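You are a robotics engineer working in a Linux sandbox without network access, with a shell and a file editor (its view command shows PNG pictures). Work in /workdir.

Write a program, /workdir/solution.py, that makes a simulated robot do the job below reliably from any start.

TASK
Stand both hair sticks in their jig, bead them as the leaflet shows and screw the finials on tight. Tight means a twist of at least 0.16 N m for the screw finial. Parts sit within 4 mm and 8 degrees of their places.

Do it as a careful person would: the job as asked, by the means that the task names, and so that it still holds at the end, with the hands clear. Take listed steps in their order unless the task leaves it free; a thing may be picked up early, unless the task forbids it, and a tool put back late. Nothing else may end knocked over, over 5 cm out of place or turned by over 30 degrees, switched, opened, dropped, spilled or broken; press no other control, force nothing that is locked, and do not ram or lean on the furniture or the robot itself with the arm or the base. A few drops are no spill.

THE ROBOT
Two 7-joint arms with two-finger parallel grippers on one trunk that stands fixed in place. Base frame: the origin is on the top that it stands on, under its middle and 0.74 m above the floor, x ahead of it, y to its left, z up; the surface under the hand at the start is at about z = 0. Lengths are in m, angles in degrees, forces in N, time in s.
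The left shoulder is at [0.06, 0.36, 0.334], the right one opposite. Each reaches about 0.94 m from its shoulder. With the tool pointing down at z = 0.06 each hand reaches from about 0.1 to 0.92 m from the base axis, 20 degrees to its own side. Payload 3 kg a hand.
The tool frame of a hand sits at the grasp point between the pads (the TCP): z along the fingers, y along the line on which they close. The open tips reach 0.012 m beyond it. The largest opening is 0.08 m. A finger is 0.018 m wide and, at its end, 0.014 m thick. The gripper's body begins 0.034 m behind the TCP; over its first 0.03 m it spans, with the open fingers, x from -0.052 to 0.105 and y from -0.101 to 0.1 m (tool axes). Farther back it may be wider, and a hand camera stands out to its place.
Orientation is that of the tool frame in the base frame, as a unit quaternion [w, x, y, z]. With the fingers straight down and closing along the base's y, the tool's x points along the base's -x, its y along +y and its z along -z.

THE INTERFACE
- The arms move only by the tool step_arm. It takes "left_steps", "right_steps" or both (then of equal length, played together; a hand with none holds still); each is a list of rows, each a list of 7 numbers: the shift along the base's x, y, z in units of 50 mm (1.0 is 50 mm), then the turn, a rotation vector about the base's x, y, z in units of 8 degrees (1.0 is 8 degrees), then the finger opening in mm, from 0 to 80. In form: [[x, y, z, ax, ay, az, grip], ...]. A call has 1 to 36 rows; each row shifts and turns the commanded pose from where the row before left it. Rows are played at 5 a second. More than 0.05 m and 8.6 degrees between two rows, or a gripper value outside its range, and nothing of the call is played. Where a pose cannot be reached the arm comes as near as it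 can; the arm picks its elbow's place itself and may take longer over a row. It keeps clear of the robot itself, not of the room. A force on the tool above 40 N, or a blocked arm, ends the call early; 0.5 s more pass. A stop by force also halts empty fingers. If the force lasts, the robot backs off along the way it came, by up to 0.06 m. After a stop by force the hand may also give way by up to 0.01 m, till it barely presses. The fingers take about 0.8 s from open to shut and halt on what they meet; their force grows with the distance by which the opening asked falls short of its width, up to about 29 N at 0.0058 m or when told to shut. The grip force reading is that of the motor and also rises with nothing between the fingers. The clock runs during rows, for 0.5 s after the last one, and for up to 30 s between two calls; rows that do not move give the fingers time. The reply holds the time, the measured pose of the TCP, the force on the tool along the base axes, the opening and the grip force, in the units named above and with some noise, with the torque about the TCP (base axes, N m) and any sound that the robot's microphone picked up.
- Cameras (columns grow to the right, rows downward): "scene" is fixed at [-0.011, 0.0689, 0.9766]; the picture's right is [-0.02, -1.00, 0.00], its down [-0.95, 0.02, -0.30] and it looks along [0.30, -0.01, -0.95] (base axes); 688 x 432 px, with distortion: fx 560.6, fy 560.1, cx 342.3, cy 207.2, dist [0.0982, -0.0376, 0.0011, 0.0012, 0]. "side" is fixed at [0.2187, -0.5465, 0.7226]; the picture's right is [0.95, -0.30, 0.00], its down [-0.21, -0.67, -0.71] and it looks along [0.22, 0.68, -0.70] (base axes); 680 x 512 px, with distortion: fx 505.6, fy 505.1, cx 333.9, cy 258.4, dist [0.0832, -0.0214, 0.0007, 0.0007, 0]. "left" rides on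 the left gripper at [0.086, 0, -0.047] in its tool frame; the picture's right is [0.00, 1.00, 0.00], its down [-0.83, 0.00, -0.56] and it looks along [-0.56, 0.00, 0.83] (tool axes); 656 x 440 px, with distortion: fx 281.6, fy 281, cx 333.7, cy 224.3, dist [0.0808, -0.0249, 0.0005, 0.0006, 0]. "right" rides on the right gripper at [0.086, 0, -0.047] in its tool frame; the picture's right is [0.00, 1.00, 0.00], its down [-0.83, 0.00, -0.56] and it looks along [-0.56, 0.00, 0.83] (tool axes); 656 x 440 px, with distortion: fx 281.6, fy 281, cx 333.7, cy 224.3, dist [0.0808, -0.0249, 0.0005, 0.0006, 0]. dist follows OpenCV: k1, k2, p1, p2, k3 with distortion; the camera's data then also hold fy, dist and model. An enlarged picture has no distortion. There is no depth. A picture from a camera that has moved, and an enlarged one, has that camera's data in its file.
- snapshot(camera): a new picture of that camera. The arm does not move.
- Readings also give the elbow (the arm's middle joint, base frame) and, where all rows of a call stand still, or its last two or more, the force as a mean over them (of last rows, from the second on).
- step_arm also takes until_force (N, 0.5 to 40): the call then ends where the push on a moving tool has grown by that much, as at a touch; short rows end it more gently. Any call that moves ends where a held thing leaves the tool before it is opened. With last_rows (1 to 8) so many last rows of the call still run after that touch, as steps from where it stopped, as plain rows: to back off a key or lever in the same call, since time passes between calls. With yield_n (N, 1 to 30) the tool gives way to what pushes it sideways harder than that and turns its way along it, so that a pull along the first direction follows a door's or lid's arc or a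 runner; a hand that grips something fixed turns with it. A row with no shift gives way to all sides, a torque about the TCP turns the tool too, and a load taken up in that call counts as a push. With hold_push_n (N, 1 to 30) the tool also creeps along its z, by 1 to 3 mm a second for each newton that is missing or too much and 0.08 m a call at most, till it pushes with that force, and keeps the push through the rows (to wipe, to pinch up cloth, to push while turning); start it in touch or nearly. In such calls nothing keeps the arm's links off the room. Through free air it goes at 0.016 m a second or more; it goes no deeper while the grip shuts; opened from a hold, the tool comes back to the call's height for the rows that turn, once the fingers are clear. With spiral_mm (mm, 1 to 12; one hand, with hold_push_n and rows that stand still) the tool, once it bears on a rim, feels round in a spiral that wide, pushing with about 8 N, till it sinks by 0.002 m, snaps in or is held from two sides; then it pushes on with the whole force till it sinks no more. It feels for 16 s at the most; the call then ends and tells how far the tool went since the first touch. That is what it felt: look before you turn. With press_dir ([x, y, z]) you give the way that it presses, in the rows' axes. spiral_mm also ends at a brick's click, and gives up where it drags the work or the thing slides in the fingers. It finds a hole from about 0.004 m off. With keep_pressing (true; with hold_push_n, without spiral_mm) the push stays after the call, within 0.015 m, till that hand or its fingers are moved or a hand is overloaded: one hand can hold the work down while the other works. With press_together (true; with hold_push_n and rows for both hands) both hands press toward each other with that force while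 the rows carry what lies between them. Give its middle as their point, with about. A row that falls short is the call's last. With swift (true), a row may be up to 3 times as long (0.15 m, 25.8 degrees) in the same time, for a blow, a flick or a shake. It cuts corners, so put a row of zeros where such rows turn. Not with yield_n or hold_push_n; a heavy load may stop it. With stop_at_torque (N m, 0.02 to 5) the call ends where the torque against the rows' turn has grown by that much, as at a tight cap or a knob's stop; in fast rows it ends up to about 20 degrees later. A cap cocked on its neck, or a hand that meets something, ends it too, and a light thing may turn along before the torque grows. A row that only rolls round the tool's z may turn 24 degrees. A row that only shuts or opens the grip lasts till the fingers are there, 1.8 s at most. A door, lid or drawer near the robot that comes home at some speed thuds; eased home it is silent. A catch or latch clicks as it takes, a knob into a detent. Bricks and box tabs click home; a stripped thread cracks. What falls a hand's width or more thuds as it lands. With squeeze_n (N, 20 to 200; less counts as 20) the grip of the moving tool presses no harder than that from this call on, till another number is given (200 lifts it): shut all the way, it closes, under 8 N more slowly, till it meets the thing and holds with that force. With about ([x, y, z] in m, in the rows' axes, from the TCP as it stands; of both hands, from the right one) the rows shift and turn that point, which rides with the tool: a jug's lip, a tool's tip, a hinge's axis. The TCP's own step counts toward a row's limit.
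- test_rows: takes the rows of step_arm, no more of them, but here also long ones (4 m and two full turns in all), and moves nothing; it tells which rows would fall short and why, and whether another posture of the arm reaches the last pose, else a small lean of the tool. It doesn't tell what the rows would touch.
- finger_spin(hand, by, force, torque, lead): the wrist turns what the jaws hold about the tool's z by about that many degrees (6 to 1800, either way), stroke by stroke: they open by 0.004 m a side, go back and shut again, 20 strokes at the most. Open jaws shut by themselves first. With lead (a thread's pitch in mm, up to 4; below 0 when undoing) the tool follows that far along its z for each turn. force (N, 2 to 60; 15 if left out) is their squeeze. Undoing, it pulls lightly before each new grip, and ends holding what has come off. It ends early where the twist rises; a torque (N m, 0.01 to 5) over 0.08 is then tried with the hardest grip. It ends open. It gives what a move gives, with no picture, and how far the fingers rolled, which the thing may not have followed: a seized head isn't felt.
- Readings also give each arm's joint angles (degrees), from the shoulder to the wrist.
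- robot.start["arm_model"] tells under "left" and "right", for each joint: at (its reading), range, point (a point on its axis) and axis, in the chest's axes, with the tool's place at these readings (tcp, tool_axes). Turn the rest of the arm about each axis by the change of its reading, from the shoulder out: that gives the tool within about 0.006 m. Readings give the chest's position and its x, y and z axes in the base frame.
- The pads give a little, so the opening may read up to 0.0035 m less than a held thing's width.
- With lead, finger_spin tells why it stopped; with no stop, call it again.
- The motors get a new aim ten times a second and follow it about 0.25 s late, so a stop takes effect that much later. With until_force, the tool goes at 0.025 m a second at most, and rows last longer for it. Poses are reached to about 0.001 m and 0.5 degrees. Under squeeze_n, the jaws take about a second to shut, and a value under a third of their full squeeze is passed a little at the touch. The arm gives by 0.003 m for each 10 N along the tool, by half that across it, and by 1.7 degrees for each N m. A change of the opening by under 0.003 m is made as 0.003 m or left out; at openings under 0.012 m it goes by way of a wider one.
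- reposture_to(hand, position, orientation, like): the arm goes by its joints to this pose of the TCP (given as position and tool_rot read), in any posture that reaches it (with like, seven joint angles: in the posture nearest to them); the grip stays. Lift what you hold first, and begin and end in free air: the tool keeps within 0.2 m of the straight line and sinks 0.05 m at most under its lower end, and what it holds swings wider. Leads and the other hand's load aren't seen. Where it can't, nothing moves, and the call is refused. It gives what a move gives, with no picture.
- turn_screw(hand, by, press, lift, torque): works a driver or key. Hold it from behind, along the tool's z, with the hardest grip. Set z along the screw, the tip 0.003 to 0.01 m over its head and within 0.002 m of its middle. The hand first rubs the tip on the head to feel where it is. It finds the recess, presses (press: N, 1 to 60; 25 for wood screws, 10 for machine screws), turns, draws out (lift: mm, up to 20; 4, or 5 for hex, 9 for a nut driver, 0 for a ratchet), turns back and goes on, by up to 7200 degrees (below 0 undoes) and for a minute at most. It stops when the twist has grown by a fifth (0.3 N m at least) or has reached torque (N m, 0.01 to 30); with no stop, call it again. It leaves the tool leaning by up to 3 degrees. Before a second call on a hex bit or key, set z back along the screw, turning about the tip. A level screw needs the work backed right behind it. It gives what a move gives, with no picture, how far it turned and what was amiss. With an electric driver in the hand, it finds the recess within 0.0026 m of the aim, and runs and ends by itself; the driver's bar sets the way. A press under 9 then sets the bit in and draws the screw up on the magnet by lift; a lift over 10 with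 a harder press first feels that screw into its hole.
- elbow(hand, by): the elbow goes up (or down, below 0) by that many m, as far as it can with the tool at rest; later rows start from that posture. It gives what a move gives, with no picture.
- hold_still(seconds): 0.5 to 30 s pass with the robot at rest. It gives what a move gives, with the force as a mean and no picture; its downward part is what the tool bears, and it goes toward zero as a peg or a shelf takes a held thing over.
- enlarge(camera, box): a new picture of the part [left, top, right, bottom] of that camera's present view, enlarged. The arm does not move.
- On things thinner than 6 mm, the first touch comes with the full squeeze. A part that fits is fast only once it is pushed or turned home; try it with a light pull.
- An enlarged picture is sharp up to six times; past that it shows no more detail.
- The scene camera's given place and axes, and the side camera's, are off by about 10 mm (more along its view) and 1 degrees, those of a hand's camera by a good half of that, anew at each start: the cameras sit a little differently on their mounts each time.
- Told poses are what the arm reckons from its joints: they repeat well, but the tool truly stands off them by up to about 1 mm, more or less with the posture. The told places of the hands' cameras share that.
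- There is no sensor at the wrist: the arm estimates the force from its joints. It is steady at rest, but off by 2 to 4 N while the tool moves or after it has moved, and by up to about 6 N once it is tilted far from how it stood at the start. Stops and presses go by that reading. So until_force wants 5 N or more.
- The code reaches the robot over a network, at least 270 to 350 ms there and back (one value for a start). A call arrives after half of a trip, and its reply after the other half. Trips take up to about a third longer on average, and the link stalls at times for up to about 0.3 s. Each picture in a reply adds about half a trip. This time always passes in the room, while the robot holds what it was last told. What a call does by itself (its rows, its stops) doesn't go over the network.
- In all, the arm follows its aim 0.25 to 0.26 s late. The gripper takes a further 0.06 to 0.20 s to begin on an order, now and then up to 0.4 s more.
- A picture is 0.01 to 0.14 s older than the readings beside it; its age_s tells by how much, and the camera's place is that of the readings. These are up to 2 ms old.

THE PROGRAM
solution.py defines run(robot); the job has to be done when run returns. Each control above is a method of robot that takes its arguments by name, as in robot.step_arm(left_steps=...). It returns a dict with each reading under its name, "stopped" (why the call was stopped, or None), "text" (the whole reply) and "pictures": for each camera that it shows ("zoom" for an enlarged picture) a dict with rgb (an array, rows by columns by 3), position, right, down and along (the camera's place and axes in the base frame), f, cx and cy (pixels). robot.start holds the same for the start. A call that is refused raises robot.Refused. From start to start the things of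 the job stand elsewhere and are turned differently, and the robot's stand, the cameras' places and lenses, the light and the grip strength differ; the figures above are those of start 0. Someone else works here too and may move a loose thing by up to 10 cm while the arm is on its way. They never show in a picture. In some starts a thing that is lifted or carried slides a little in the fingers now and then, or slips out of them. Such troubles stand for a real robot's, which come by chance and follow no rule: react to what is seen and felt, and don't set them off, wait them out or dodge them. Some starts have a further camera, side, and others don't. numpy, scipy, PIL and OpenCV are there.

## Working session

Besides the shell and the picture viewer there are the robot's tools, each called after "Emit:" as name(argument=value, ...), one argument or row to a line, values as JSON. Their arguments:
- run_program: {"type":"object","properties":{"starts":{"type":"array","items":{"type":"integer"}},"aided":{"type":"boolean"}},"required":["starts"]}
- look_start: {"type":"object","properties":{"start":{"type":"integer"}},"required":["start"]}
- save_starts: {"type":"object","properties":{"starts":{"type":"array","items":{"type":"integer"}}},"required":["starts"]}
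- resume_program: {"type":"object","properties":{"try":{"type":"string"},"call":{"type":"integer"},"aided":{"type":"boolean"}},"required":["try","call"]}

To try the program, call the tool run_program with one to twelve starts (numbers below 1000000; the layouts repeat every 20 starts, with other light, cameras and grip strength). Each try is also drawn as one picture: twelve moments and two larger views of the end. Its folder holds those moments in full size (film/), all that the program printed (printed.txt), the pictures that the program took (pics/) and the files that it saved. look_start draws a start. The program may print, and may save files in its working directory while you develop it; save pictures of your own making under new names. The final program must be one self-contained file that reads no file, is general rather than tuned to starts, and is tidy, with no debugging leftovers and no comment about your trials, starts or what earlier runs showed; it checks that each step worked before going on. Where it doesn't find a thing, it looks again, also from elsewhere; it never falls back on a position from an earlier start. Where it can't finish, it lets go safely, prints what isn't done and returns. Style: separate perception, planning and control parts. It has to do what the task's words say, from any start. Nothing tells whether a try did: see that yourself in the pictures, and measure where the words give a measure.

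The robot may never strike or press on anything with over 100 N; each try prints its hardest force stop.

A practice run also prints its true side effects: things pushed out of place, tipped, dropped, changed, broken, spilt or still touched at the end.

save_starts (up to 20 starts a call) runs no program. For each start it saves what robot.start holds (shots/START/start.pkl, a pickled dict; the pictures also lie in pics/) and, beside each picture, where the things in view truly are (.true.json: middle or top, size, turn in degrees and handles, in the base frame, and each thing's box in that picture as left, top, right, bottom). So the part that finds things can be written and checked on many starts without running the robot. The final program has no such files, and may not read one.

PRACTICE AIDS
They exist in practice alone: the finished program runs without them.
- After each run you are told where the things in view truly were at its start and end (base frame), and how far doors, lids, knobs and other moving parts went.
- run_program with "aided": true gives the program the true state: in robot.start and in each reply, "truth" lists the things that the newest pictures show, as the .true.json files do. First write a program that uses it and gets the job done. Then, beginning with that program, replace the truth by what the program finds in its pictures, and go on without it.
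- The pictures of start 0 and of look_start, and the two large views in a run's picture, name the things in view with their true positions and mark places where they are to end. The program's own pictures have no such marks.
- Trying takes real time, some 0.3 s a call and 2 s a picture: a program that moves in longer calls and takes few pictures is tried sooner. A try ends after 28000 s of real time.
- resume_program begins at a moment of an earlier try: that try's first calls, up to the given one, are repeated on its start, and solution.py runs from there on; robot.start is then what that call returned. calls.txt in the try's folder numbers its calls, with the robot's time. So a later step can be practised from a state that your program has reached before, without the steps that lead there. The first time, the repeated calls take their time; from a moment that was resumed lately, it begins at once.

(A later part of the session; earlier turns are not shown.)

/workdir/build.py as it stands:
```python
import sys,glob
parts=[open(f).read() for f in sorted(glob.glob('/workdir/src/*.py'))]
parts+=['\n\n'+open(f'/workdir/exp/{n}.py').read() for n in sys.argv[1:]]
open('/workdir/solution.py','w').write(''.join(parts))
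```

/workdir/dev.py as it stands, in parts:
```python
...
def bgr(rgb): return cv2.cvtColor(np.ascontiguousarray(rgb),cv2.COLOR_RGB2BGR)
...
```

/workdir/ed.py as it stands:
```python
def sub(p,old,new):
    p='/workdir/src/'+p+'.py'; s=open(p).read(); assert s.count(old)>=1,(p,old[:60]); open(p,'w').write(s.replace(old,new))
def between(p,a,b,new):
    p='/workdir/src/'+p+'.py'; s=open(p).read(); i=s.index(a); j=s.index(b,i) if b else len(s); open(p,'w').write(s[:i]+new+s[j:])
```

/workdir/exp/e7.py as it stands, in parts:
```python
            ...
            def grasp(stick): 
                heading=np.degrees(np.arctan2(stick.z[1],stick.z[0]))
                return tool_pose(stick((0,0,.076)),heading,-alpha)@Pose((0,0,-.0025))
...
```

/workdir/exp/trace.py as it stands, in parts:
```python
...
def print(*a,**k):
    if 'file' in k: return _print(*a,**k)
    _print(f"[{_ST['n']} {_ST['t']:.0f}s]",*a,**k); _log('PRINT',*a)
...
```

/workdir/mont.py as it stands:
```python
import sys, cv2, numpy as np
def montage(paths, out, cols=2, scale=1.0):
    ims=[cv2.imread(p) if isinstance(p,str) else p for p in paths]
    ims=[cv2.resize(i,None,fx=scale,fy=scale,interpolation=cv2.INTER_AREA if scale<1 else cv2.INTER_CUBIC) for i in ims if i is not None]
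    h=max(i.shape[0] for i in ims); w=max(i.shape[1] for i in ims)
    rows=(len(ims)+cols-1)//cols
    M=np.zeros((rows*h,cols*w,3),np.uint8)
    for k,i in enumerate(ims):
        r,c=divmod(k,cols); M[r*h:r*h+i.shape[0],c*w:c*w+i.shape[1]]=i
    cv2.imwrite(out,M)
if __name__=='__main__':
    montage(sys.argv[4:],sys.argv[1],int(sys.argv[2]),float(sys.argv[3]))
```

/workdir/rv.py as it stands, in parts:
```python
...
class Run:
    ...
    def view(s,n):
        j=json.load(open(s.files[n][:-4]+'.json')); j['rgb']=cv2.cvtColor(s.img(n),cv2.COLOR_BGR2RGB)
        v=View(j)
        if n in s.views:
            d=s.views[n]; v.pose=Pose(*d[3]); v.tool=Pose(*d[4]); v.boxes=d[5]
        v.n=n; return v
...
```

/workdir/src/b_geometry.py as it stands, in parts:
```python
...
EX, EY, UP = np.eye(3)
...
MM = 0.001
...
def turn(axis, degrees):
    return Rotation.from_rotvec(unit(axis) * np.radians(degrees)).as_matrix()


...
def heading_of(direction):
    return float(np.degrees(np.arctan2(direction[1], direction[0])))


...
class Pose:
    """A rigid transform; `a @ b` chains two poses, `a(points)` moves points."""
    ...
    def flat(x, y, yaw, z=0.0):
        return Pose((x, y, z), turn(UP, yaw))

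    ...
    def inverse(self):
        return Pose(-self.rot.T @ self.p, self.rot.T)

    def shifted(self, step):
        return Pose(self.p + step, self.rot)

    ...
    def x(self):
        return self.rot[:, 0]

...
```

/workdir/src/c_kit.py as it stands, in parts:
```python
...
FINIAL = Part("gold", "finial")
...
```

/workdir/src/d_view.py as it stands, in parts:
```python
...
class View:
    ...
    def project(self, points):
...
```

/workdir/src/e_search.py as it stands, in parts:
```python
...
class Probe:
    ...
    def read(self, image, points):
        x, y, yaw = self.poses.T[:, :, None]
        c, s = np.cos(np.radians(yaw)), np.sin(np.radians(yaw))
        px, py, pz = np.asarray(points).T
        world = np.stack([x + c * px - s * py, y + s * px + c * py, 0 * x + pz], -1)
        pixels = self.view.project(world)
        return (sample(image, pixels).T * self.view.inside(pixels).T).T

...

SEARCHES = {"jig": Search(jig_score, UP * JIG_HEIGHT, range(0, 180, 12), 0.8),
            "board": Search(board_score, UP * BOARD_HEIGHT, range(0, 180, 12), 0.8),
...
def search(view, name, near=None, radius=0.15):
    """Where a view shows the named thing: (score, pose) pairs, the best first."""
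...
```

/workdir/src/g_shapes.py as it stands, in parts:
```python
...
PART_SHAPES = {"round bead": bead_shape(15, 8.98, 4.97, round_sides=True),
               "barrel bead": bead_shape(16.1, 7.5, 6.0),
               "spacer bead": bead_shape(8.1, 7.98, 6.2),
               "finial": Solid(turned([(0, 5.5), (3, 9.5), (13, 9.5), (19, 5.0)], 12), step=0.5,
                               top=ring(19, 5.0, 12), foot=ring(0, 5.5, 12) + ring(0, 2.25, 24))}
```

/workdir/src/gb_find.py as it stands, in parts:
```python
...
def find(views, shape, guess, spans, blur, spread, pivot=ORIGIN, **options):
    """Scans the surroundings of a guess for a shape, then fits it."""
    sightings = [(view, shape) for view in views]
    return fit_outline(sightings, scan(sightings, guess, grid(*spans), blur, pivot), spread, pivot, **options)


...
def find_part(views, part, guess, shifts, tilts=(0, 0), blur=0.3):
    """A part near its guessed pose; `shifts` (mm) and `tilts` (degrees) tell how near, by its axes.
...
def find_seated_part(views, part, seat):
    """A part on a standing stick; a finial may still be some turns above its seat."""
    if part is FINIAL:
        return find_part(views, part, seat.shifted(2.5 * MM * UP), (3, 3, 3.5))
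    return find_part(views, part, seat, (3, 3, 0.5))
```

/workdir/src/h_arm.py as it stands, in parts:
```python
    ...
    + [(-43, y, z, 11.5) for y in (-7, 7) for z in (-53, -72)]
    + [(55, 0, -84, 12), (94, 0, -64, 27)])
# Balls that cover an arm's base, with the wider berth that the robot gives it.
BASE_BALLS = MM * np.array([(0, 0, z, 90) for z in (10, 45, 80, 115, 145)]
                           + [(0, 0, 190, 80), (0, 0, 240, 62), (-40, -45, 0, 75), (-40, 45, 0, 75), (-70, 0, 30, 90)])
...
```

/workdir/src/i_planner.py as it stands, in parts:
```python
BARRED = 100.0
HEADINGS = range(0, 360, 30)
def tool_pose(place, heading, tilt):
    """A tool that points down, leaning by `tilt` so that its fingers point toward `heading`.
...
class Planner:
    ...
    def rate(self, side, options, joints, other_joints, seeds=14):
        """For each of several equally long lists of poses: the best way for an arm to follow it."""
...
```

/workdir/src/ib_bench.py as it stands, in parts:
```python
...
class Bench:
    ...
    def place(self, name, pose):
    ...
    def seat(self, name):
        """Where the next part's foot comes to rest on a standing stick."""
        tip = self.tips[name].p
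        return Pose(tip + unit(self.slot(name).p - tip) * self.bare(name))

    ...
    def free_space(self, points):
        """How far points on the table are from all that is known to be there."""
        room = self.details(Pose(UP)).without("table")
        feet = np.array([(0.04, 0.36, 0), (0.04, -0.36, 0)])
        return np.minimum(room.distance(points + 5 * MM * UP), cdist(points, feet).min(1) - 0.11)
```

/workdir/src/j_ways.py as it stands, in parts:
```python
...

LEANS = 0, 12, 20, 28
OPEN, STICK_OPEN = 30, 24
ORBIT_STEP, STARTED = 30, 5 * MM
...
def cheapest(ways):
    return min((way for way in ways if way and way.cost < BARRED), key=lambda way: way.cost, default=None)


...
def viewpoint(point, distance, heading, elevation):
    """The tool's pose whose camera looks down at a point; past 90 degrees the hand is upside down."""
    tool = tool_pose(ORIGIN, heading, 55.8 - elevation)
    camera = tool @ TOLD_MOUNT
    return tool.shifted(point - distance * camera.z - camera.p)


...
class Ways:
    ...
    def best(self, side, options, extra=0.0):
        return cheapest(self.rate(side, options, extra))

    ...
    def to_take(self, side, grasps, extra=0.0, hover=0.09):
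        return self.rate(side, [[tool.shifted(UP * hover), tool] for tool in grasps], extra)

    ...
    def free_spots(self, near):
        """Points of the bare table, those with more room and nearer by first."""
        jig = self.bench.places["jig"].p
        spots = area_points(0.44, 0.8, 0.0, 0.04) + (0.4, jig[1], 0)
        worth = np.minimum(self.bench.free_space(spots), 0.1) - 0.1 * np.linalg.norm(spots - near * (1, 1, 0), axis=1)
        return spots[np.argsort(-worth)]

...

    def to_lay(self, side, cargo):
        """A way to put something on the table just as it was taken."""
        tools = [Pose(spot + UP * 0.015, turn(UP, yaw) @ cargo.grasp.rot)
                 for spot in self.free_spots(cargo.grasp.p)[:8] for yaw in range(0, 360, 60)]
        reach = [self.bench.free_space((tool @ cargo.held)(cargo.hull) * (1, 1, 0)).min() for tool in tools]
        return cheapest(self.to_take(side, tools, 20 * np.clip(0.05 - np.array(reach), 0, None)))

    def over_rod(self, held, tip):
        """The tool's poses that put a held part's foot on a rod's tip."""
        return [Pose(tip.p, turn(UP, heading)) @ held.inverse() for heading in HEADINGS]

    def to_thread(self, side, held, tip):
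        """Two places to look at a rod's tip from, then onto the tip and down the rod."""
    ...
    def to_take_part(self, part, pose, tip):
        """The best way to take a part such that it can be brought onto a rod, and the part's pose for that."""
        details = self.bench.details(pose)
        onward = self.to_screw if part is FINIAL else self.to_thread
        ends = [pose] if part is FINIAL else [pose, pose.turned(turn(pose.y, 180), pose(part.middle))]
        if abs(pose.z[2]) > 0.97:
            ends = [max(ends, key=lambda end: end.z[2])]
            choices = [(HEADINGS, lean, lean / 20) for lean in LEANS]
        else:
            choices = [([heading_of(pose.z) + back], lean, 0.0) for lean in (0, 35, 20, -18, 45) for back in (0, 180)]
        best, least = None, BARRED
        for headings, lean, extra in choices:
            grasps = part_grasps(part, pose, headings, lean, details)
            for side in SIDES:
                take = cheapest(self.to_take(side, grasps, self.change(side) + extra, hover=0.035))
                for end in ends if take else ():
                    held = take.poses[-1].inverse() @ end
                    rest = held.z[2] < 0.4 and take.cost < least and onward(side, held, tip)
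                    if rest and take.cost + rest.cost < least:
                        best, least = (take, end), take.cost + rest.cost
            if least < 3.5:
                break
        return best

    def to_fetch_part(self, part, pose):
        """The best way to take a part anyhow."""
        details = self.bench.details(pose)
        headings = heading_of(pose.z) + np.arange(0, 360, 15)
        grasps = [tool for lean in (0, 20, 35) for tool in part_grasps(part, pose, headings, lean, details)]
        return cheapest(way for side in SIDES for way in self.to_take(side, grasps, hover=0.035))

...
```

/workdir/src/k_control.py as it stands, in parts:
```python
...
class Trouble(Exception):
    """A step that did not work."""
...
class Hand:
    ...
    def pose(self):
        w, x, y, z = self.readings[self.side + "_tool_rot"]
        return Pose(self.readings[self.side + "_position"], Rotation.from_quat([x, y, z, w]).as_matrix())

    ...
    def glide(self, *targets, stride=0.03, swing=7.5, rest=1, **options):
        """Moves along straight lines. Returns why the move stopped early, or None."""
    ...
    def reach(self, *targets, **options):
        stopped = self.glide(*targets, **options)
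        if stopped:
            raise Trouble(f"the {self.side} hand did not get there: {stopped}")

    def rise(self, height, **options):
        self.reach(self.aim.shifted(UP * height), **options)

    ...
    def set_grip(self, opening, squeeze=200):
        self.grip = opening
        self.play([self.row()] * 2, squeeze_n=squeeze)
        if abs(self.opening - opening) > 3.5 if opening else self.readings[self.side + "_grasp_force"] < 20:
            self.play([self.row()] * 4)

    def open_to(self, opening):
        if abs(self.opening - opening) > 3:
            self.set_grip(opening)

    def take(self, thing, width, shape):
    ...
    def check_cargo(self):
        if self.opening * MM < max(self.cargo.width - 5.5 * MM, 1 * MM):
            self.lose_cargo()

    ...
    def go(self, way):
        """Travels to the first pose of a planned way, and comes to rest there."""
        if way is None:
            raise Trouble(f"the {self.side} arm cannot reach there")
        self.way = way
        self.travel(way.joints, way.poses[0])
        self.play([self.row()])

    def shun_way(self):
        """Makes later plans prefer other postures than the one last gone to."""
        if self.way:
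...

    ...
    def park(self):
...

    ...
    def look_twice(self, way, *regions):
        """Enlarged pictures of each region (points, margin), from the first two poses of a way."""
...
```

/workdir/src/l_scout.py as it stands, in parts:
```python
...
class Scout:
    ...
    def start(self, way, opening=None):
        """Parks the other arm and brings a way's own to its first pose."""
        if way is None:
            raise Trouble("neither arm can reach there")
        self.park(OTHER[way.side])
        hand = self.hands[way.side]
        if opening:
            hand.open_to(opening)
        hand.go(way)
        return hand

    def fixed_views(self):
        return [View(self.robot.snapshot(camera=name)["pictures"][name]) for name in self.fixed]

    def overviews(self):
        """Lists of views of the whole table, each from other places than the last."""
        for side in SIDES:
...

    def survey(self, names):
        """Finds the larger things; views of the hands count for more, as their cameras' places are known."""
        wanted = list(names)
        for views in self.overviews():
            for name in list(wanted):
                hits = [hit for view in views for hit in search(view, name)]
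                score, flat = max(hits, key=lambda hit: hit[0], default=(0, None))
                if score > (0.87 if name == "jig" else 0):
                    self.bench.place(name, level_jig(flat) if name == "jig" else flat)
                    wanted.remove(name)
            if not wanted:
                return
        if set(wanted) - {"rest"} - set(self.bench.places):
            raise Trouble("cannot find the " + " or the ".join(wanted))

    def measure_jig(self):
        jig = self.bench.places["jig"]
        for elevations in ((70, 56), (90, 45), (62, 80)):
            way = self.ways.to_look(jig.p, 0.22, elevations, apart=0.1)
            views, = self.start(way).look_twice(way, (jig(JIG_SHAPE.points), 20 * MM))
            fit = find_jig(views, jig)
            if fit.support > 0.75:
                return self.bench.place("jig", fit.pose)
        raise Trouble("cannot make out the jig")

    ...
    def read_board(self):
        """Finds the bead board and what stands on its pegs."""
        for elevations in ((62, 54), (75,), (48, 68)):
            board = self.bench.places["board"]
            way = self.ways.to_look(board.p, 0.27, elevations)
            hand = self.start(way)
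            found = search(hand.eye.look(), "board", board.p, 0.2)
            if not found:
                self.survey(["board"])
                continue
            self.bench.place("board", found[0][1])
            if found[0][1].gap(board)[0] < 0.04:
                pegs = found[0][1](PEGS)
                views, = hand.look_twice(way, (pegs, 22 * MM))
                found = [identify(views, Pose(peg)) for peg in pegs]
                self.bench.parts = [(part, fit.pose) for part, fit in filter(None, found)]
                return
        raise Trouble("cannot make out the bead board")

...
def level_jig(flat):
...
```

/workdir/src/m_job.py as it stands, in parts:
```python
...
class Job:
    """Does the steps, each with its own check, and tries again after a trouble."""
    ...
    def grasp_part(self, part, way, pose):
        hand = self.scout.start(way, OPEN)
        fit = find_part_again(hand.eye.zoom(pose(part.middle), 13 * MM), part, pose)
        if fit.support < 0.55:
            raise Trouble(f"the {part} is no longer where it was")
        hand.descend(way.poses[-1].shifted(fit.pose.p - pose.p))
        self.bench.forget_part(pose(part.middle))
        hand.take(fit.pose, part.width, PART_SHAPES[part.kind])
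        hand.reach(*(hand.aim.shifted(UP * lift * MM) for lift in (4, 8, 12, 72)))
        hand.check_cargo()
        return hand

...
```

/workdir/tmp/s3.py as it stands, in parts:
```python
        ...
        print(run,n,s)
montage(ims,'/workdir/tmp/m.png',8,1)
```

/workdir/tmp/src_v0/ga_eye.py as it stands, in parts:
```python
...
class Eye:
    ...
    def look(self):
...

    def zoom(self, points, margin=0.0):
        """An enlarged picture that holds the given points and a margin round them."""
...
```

```bash
cd /workdir && python3 - <<'E'
exec(open('rv.py').read())
r=Run('020_start42')
for d in r.fits('find_seated_part'):
    if 'finial' in d[4][0]:
        views=[r.view(n) for n in d[3]]; seat=Pose(*d[5][0])
        f=find_seated_part(views,FINIAL,seat)
        sh=PART_SHAPES['finial']; part=FINIAL
        g=seat.shifted(2.5*MM*UP)
        fits=[find(views,sh,g@Pose.flat(0,0,y),[(0,3,.42),(1,3,.42),(2,3.5,.42)],0.3,[2,2,2,.01,.01,5],part.middle) for y in (0,10,20)]
        print(d[1],np.round(seat.p*1000,1),'now %.2f'%f.support,np.round(f.pose.p*1000,1),'|',' '.join(f'{x.support:.2f} {np.round(x.pose.p*1000,1)} {x.pose.yaw:.0f}' for x in fits))
E
```

```text
325 [285.4 -60.3 188. ] now 0.96 [285.2 -60.7 191.5] | 0.97 [285.2 -60.8 191.6] 3 0.96 [285.2 -60.7 191.6] 3 0.70 [285.3 -60.9 191.7] 18
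332 [285.4 -60.3 188. ] now 0.96 [285.  -60.1 191.5] | 0.96 [285.  -60.1 191.5] 3 0.96 [285.  -60.1 191.5] 4 0.52 [285.  -60.4 191.3] 19
500 [285.4 -60.3 188. ] now 0.97 [284.9 -60.  188.2] | 0.75 [284.8 -60.  188.3] -6 0.97 [284.9 -60.  188.2] 15 0.97 [284.9 -60.  188.2] 15
581 [285.4 -60.3 188. ] now 0.95 [285.1 -60.1 187.7] | 0.95 [285.1 -60.1 187.7] -8 0.93 [285.  -60.1 187.7] 20 0.95 [285.  -60.1 187.7] 22
606 [288.6  16.  186.9] now 0.94 [285.3  17.3 191.8] | 0.94 [285.3  17.3 191.8] -2 0.95 [285.3  17.3 191.8] -2 0.95 [285.3  17.3 191.8] 28
613 [288.6  16.  186.9] now 0.83 [284.6  17.8 192. ] | 0.83 [284.6  17.8 192. ] -3 0.58 [284.7  17.9 192. ] 2 0.84 [284.6  17.8 192. ] 26
772 [288.6  16.  186.9] now 0.30 [283.6  18.8 185.5] | 0.30 [284.7  18.9 186.2] -3 0.26 [283.7  18.1 185.2] 19 0.21 [287.9  19.  185.3] 25
781 [288.6  16.  186.9] now 0.97 [285.1  20.1 187.8] | 0.97 [285.1  20.1 187.8] -3 0.30 [284.7  18.5 186.2] 12 0.31 [284.6  18.1 186. ] 16
942 [288.6  16.  186.9] now 0.76 [284.9  19.5 187.7] | 0.76 [284.9  19.5 187.7] 2 0.40 [283.7  18.5 186.1] 11 0.29 [284.1  17.9 185.6] 30
1100 [288.6  16.  186.9] now 0.91 [284.7  19.4 187.9] | 0.89 [284.7  19.4 188. ] -8 0.29 [284.6  18.4 187.5] 6 0.22 [285.3  18.2 185.7] 24
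1277 [288.6  16.  186.9] now 0.34 [285.7  20.  186.9] | 0.25 [286.8  19.5 186.4] 0 0.19 [287.8  19.2 187.3] 10 0.23 [288.7  19.6 186.6] 20
1286 [288.6  16.  186.9] now 0.94 [284.5  20.2 187.8] | 0.36 [284.7  19.  186.5] -8 0.31 [284.4  18.7 186.2] 9 0.29 [284.3  18.4 186.1] 21
```

```bash
cd /workdir; cat tmp/sc.py | head -40; ls runs; cat exp/e9.py | head -50
```

```text
exec(open('tmp/w.py').read())
import re,collections
pl,b,ways,rd=setup(1)
D=pickle.load(open('runs/024_start1/self.pkl','rb')); S=[]; cnt=collections.Counter()
for side,goal,j,oj,p,rot,u,t in D:
    m=re.search(r'\(row (\d+): ([^;]*); short by (\S+) m and (\S+) deg',t)
    if not m: cnt[side,goal,'all ok']+=1; S.append((side,goal,'free',Pose(p-u*0.006*32,rot),j,oj,u)); continue
    row=int(m[1]); why=m[2] if 'joint' not in m[2] else 'joint'
    cnt[side,goal,why,row>5]+=1
    if row>5: S.append((side,goal,why,Pose(p-u*(0.006*(row-4)-float(m[3])),rot),j,oj,u))
002_start1
003_start0
004_start0
005_start1
005_start2
005_start3
005_start4
006_start0
007_start15
008_start0
009_start13
010_start2
011_start2
012_start2
013_start2
014_start2
015_start2
016_start2
016_start5
017_start20
017_start21
017_start23
017_start25
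017_start26
017_start28
017_start30
017_start33
018_start0
018_start2
018_start4
018_start7
019_start1
020_start41
020_start42
020_start44
020_start46
020_start52
020_start56
021_start44
022_start44
023_start44
024_start1
import pickle,re
def run(robot):
    job=Job(robot); H=job.hands; pl=job.ways.planner
    pl.room.solids.pop('unseen')
    for h in H.values(): h.rise(max(0.42-h.pose.p[2],0))
    for h in H.values(): h.park()
    data=[]; rnd=np.random.default_rng(1)
    for side,start,goal,az,n in(('left',(0.25,-0.1,0.2),(0.06,-0.36),(15,100),260),('left',(0.25,-0.1,0.2),(0.0,0.0),(-70,30),80),('right',(0.36,-0.2,0.2),(0.06,-0.36),(0,90),200)):
      h=H[side]; h.set_grip(30)
      ws=job.ways.rate(side,[[tool_pose(np.array(start),hd,0)] for hd in range(0,360,15)])
      w=min((w for w in ws if w.cost<3),key=lambda w:abs(w.joints[6]+45)/30+w.cost); h.go(w); a=h.aim
      for k in range(n):
        u=turn(UP,rnd.uniform(*az))@EX; z=rnd.choice([0.03,0.067,0.1,0.19]); spin=rnd.uniform(-140,140); lean=rnd.choice([0,12,20,28,35])*rnd.choice([1,1,-1])
        rot=turn(UP,spin)@a.rot; rot=turn(rot[:,1],lean)@rot
        p=np.r_[goal,z]+u*0.28
        rows=[h.row(spin=UP*np.radians(spin)/2)]*2+[h.row(spin=rotvec(rot@(turn(UP,spin)@a.rot).T)),h.row(p-a.p)]+[h.row(-u*0.006)]*32
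        t=robot.test_rows(**{side+'_steps':rows})['text']
        data.append((side,goal,h.joints,h.other_joints,p,rot,u,t))
      h.park()
    pickle.dump(data,open('self.pkl','wb'))
```

```bash
cd /workdir && cat > exp/e11.py <<'E'
import pickle
def run(robot):
    job=Job(robot); H=job.hands; pl=job.ways.planner
    pl.room.solids.pop('unseen')
    for h in H.values(): h.rise(max(0.42-h.pose.p[2],0))
    for h in H.values(): h.park()
    R,L=H['right'],H['left']; R.set_grip(30)
    t=tool_pose(np.array([0.3,-0.15,0.33]),0,0); R.go(job.ways.best('right',[[t]]))
    pt=R.pose(np.array([0.06,0,-0.06])); out=[]
    w=cheapest(job.ways.rate('left',[[viewpoint(pt,0.36,270,e)] for e in (0,5,10,175,170)],0,R.joints))
    print(w.cost); L.go(w)
    v=L.eye.zoom(R.pose(np.array([(0.11,0,-0.1),(0,0,0.01),(-0.05,0,-0.03)])),0.02)
    pickle.dump((v.rgb,v.pose.p,v.pose.rot,R.pose.p,R.pose.rot,v.project(R.pose(np.array([(x,0,z) for x in np.arange(-60,131,10) for z in np.arange(-120,11,10)])*MM))),open('cam.pkl','wb'))
E
python3 build.py e11
```

```text
(no output)
```

Emit:
run_program(
  starts=[2],
)

```text
start 2: the program ran to its end; ended at 19 s after 11 calls; force stops 0; side effects: none; picture: runs/025_start2/film.png
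truly, at the start (base frame, m): hair stick middle [0.333, 0.215, 0.025], turned 23.0 degrees; spacer bead middle [0.389, -0.231, 0.024], turned -95.0 degrees; round bead middle [0.289, -0.273, 0.028], turned -95.0 degrees; barrel bead middle [0.345, -0.177, 0.028], turned -95.0 degrees; round bead middle [0.437, -0.235, 0.028], turned -95.0 degrees; spacer bead middle [0.337, -0.277, 0.024], turned -95.0 degrees; hair stick middle [0.379, 0.234, 0.025], turned 23.0 degrees; round bead middle [0.297, -0.173, 0.028], turned -95.0 degrees; barrel bead middle [0.385, -0.281, 0.028], turned -95.0 degrees; barrel bead middle [0.341, -0.227, 0.028], turned -95.0 degrees; round bead middle [0.441, -0.185, 0.028], turned -95.0 degrees; screw finial middle [0.293, -0.223, 0.03], turned 85.0 degrees; screw finial middle [0.432, -0.285, 0.03], turned 85.0 degrees; bead board middle [0.365, -0.229, 0.013], turned -95.0 degrees; leaflet middle [0.617, -0.049, 0.133], turned -89.0 degrees; snap pearl middle [0.397, -0.5, 0.027], turned 90.0 degrees
truly, at the end (base frame, m): hair stick middle [0.333, 0.215, 0.025], turned 23.0 degrees; spacer bead middle [0.389, -0.231, 0.024], turned -95.0 degrees; round bead middle [0.289, -0.273, 0.028], turned -95.0 degrees; barrel bead middle [0.345, -0.177, 0.028], turned -95.0 degrees; round bead middle [0.437, -0.235, 0.028], turned -95.0 degrees; spacer bead middle [0.337, -0.277, 0.024], turned -95.0 degrees; hair stick middle [0.379, 0.234, 0.025], turned 23.0 degrees; round bead middle [0.297, -0.173, 0.028], turned -95.0 degrees; barrel bead middle [0.385, -0.281, 0.028], turned -95.0 degrees; barrel bead middle [0.341, -0.227, 0.028], turned -95.0 degrees; round bead middle [0.441, -0.185, 0.028], turned -95.0 degrees; screw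 finial middle [0.293, -0.223, 0.03], turned 85.0 degrees; screw finial middle [0.432, -0.285, 0.03], turned 85.0 degrees; bead board middle [0.365, -0.229, 0.013], turned -95.0 degrees; leaflet middle [0.617, -0.049, 0.133], turned -89.0 degrees
0.6510929276206069
```

```bash
cd /workdir && python3 build.py trace && python3 - <<'E'
exec(open('dev.py').read())
rgb,p,rot,tp,trot,pix=pickle.load(open('runs/025_start2/cam.pkl','rb'))
im=cv2.resize(bgr(rgb),None,fx=2,fy=2,interpolation=cv2.INTER_CUBIC)
G=[(x,z) for x in np.arange(-60,131,10) for z in np.arange(-120,11,10)]
for (x,z),q in zip(G,pix):
    q=(q+.5)*2-.5; cv2.circle(im,(int(q[0]),int(q[1])),3 if (x%50==0 and z%50==0) else 1,(0,0,255),-1)
    if x%50==0 and z%50==0: cv2.putText(im,f'{x},{z}',(int(q[0])+4,int(q[1])-4),0,0.45,(0,200,255),1)
cv2.imwrite('tmp/m.png',im); print(Pose(tp,trot).inverse()(p))
E
```

```text
[ 0.0607  0.3549 -0.1222]
```

View /workdir/tmp/m.png

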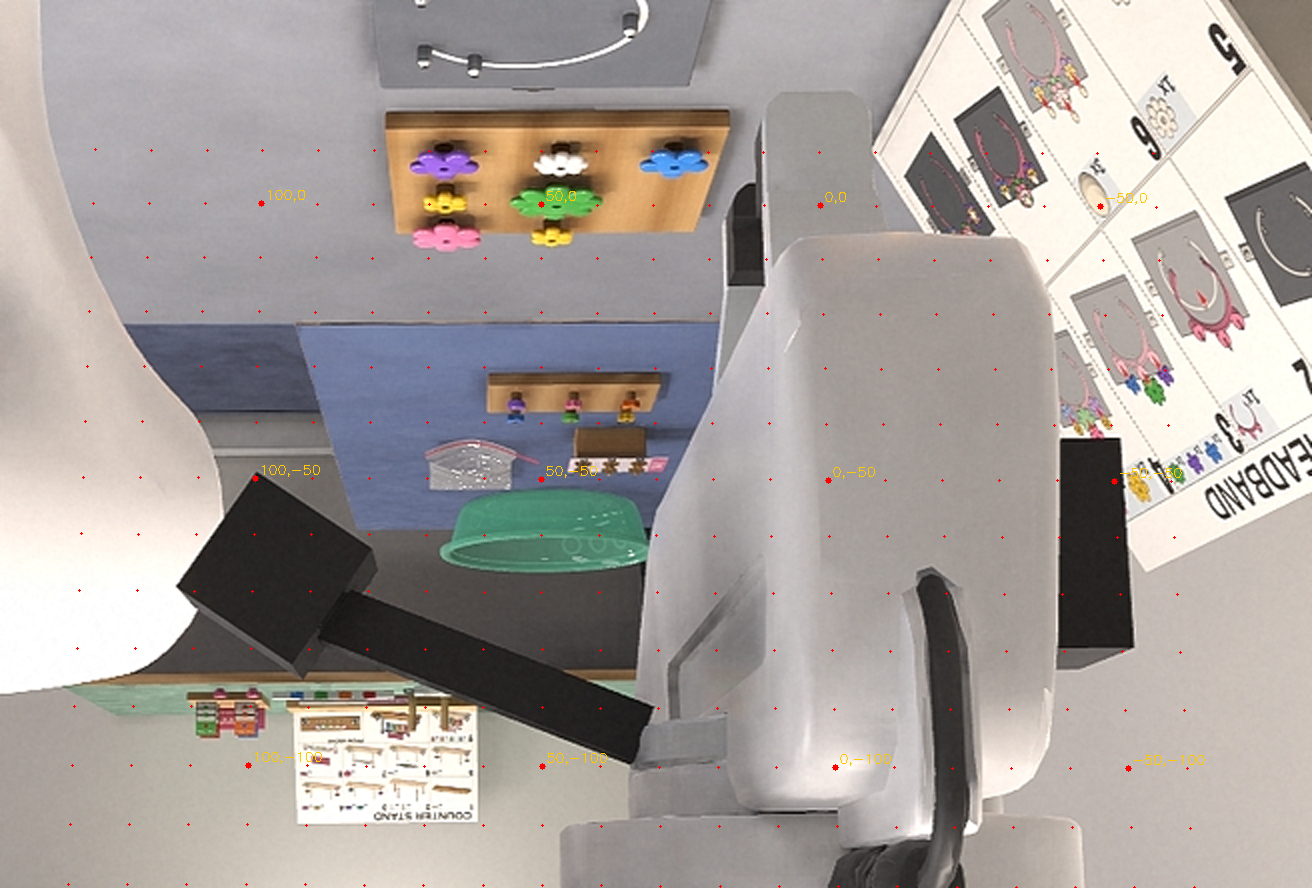

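```bash
cd /workdir && python3 - <<'E'
exec(open('ed.py').read())
sub('h_arm',"[(55, 0, -84, 12), (94, 0, -64, 27)])","[(55, 0, -84, 12), (94.5, -11, -66, 19.5), (94.5, 11, -66, 19.5)])")
sub('h_arm',"(0, 0, z, 90) for z in (10, 45, 80, 115, 145)","(0, 0, z, 88) for z in (10, 45, 80, 115, 145)")
sub('gb_find',"""        return find_part(views, part, seat.shifted(2.5 * MM * UP), (3, 3, 3.5))
    return find_part(views, part, seat, (3, 3, 0.5))""","""        return find_part(views, part, seat.shifted(2.5 * MM * UP), (7, 7, 3.5) if len(views) > 1 else (5, 5, 3.5))
    return find_part(views, part, seat, (5, 5, 0.5))""")
between('l_scout','    def survey(self','    def measure_jig','''    def survey(self, names):
        """Finds the larger things, first in the hands' views. The board and the rest lie round the jig."""
        scores = dict.fromkeys(names, 0.0)
        for views in self.overviews():
            for name in [name for name in names if scores[name] < SURE]:
                jig = self.bench.places.get("jig") if name in ("board", "rest") else None
                if name in ("board", "rest") and jig is None:
                    continue
                for score, flat in (hit for view in views for hit in search(view, name, jig and jig.p, 0.42)):
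                    if score > max(scores[name], SURE * (name == "jig")):
                        scores[name] = score
                        self.bench.place(name, level_jig(flat) if name == "jig" else flat)
            if min(scores.values()) >= SURE:
                return
        missing = [name for name in names if name != "rest" and name not in self.bench.places]
        if missing:
            raise Trouble("cannot find the " + " or the ".join(missing))

''')
sub('e_search','''SEARCHES = {''','''SURE = 0.87
SEARCHES = {''')
sub('l_scout','''            hand = self.start(way)
            found = search(hand.eye.look(), "board", board.p, 0.2)
            if not found:''','''            found = way and search(self.start(way).eye.look(), "board", board.p, 0.2)
            if not found:''')
sub('l_scout','''views, = hand.look_twice(way, (pegs, 22 * MM))''','''views, = self.hands[way.side].look_twice(way, (pegs, 22 * MM))''')
sub('l_scout','''        if opening:
            hand.open_to(opening)
        hand.go(way)
        return hand
''','''        if opening:
            hand.open_to(opening)
        try:
            hand.go(way)
        except NoWay:
            hand.shun_way()
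            hand.park()
            hand.go(self.ways.best(way.side, [way.poses]))
        return hand
''')
sub('k_control','''    def open_to(self, opening):
        if abs''','''    def open_to(self, opening):
        if self.cargo:
            raise Trouble(f"the {self.side} hand still holds something")
        if abs''')
between('j_ways','    def to_lay(self','    def over_rod','''    def to_lay(self, side, cargo):
        """A way to put something on the table just as it was taken."""
        ways = []
        for spots in np.array_split(self.free_spots(cargo.grasp.p)[:120], 15):
            tools = [Pose(spot + UP * 0.015, turn(UP, yaw) @ cargo.grasp.rot) for spot in spots for yaw in range(0, 360, 60)]
            room = np.array([self.bench.free_space((tool @ cargo.held)(cargo.hull) * (1, 1, 0)).min() for tool in tools])
            ways += self.to_take(side, tools, 20 * np.clip(0.05 - room, 0, None) + BARRED * (room < 0.01))
            if min(way.cost for way in ways) < 3:
                break
        return cheapest(ways)

''')
sub('j_ways','''            choices = [(HEADINGS, lean, lean / 20) for lean in LEANS]
''','''            choices = [(HEADINGS, lean, lean / 20) for lean in LEANS]
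            choices += [(range(0, 360, 10), lean, 0.5) for lean in CRAMPED_LEANS]
''')
sub('j_ways','LEANS = 0, 12, 20, 28\n','LEANS, CRAMPED_LEANS = (0, 12, 20, 28), (-8, -14, -18, -21)\n')
sub('j_ways','''        headings = heading_of(pose.z) + np.arange(0, 360, 15)
        grasps = [tool for lean in (0, 20, 35) for tool''','''        headings = heading_of(pose.z) + np.arange(0, 360, 10)
        grasps = [tool for lean in (0, 20, 35, -14, -20) for tool''')
sub('m_job','''        hand.reach(*(hand.aim.shifted(UP * lift * MM) for lift in (4, 8, 12, 72)))
        hand.check_cargo()''','''        hand.glide(*(hand.aim.shifted(UP * lift * MM) for lift in (4, 8, 12, 72)))
        hand.check_cargo()
        if hand.pose.p[2] < hand.cargo.grasp.p[2] + 0.025:
            raise Trouble(f"the {part} does not come up")''')
E
(python3 - 1 12 < tmp/w3.py > tmp/o_a.txt &  python3 - 4 6 16 < tmp/w3.py > tmp/o_b.txt; wait; cat tmp/o_a.txt tmp/o_b.txt)
```

```text
 1 S r1.0+0.3+2.2 S r2.0+0.7+5.7 | s0.7 r2.2 b1.4 r0.4 s3.4 r1.6 b3.1 b2.0 r1.1 f2.0 f2.4 | T l1.1 240 0 | T r1.0 240 0  63s
12 S l1.9+0.3+1.8 S l2.3+0.8+2.7 | s2.3 r5.0 b5.3 r2.2 s4.6 r6.5 b2.9 b4.9 r2.4 f5.9 f1.5 | T l5.1 90 20 | T l3.7 120 12  155s
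 4 S r1.0+0.3+1.8 S r2.3+0.3+1.5 | s1.2 r2.1 b0.7 r2.2 s0.4 r1.3 b0.5 b0.6 r1.8 f1.0 f2.5 | T l1.0 240 0 | T r1.0 240 0  39s
 6 S l1.0+0.2+2.2 S l1.5+0.7+2.8 | s2.1 r2.9 b4.9 r2.2 s2.8 r5.2 b2.2 b3.3 r2.5 f5.0 f1.3 | T l5.4 60 20 | T l4.1 90 12  184s
16 S r1.7+0.3+2.3 S r1.6+0.7+5.3 | s1.2 r0.4 b1.8 r0.7 s0.4 r1.1 b1.4 b0.3 r0.6 f0.4 f0.8 | T l1.1 240 0 | T r1.0 240 0  23s
```

```bash
cd /workdir && python3 build.py trace && python3 -c "import ast;ast.parse(open('solution.py').read())"
```

```text
(no output)
```

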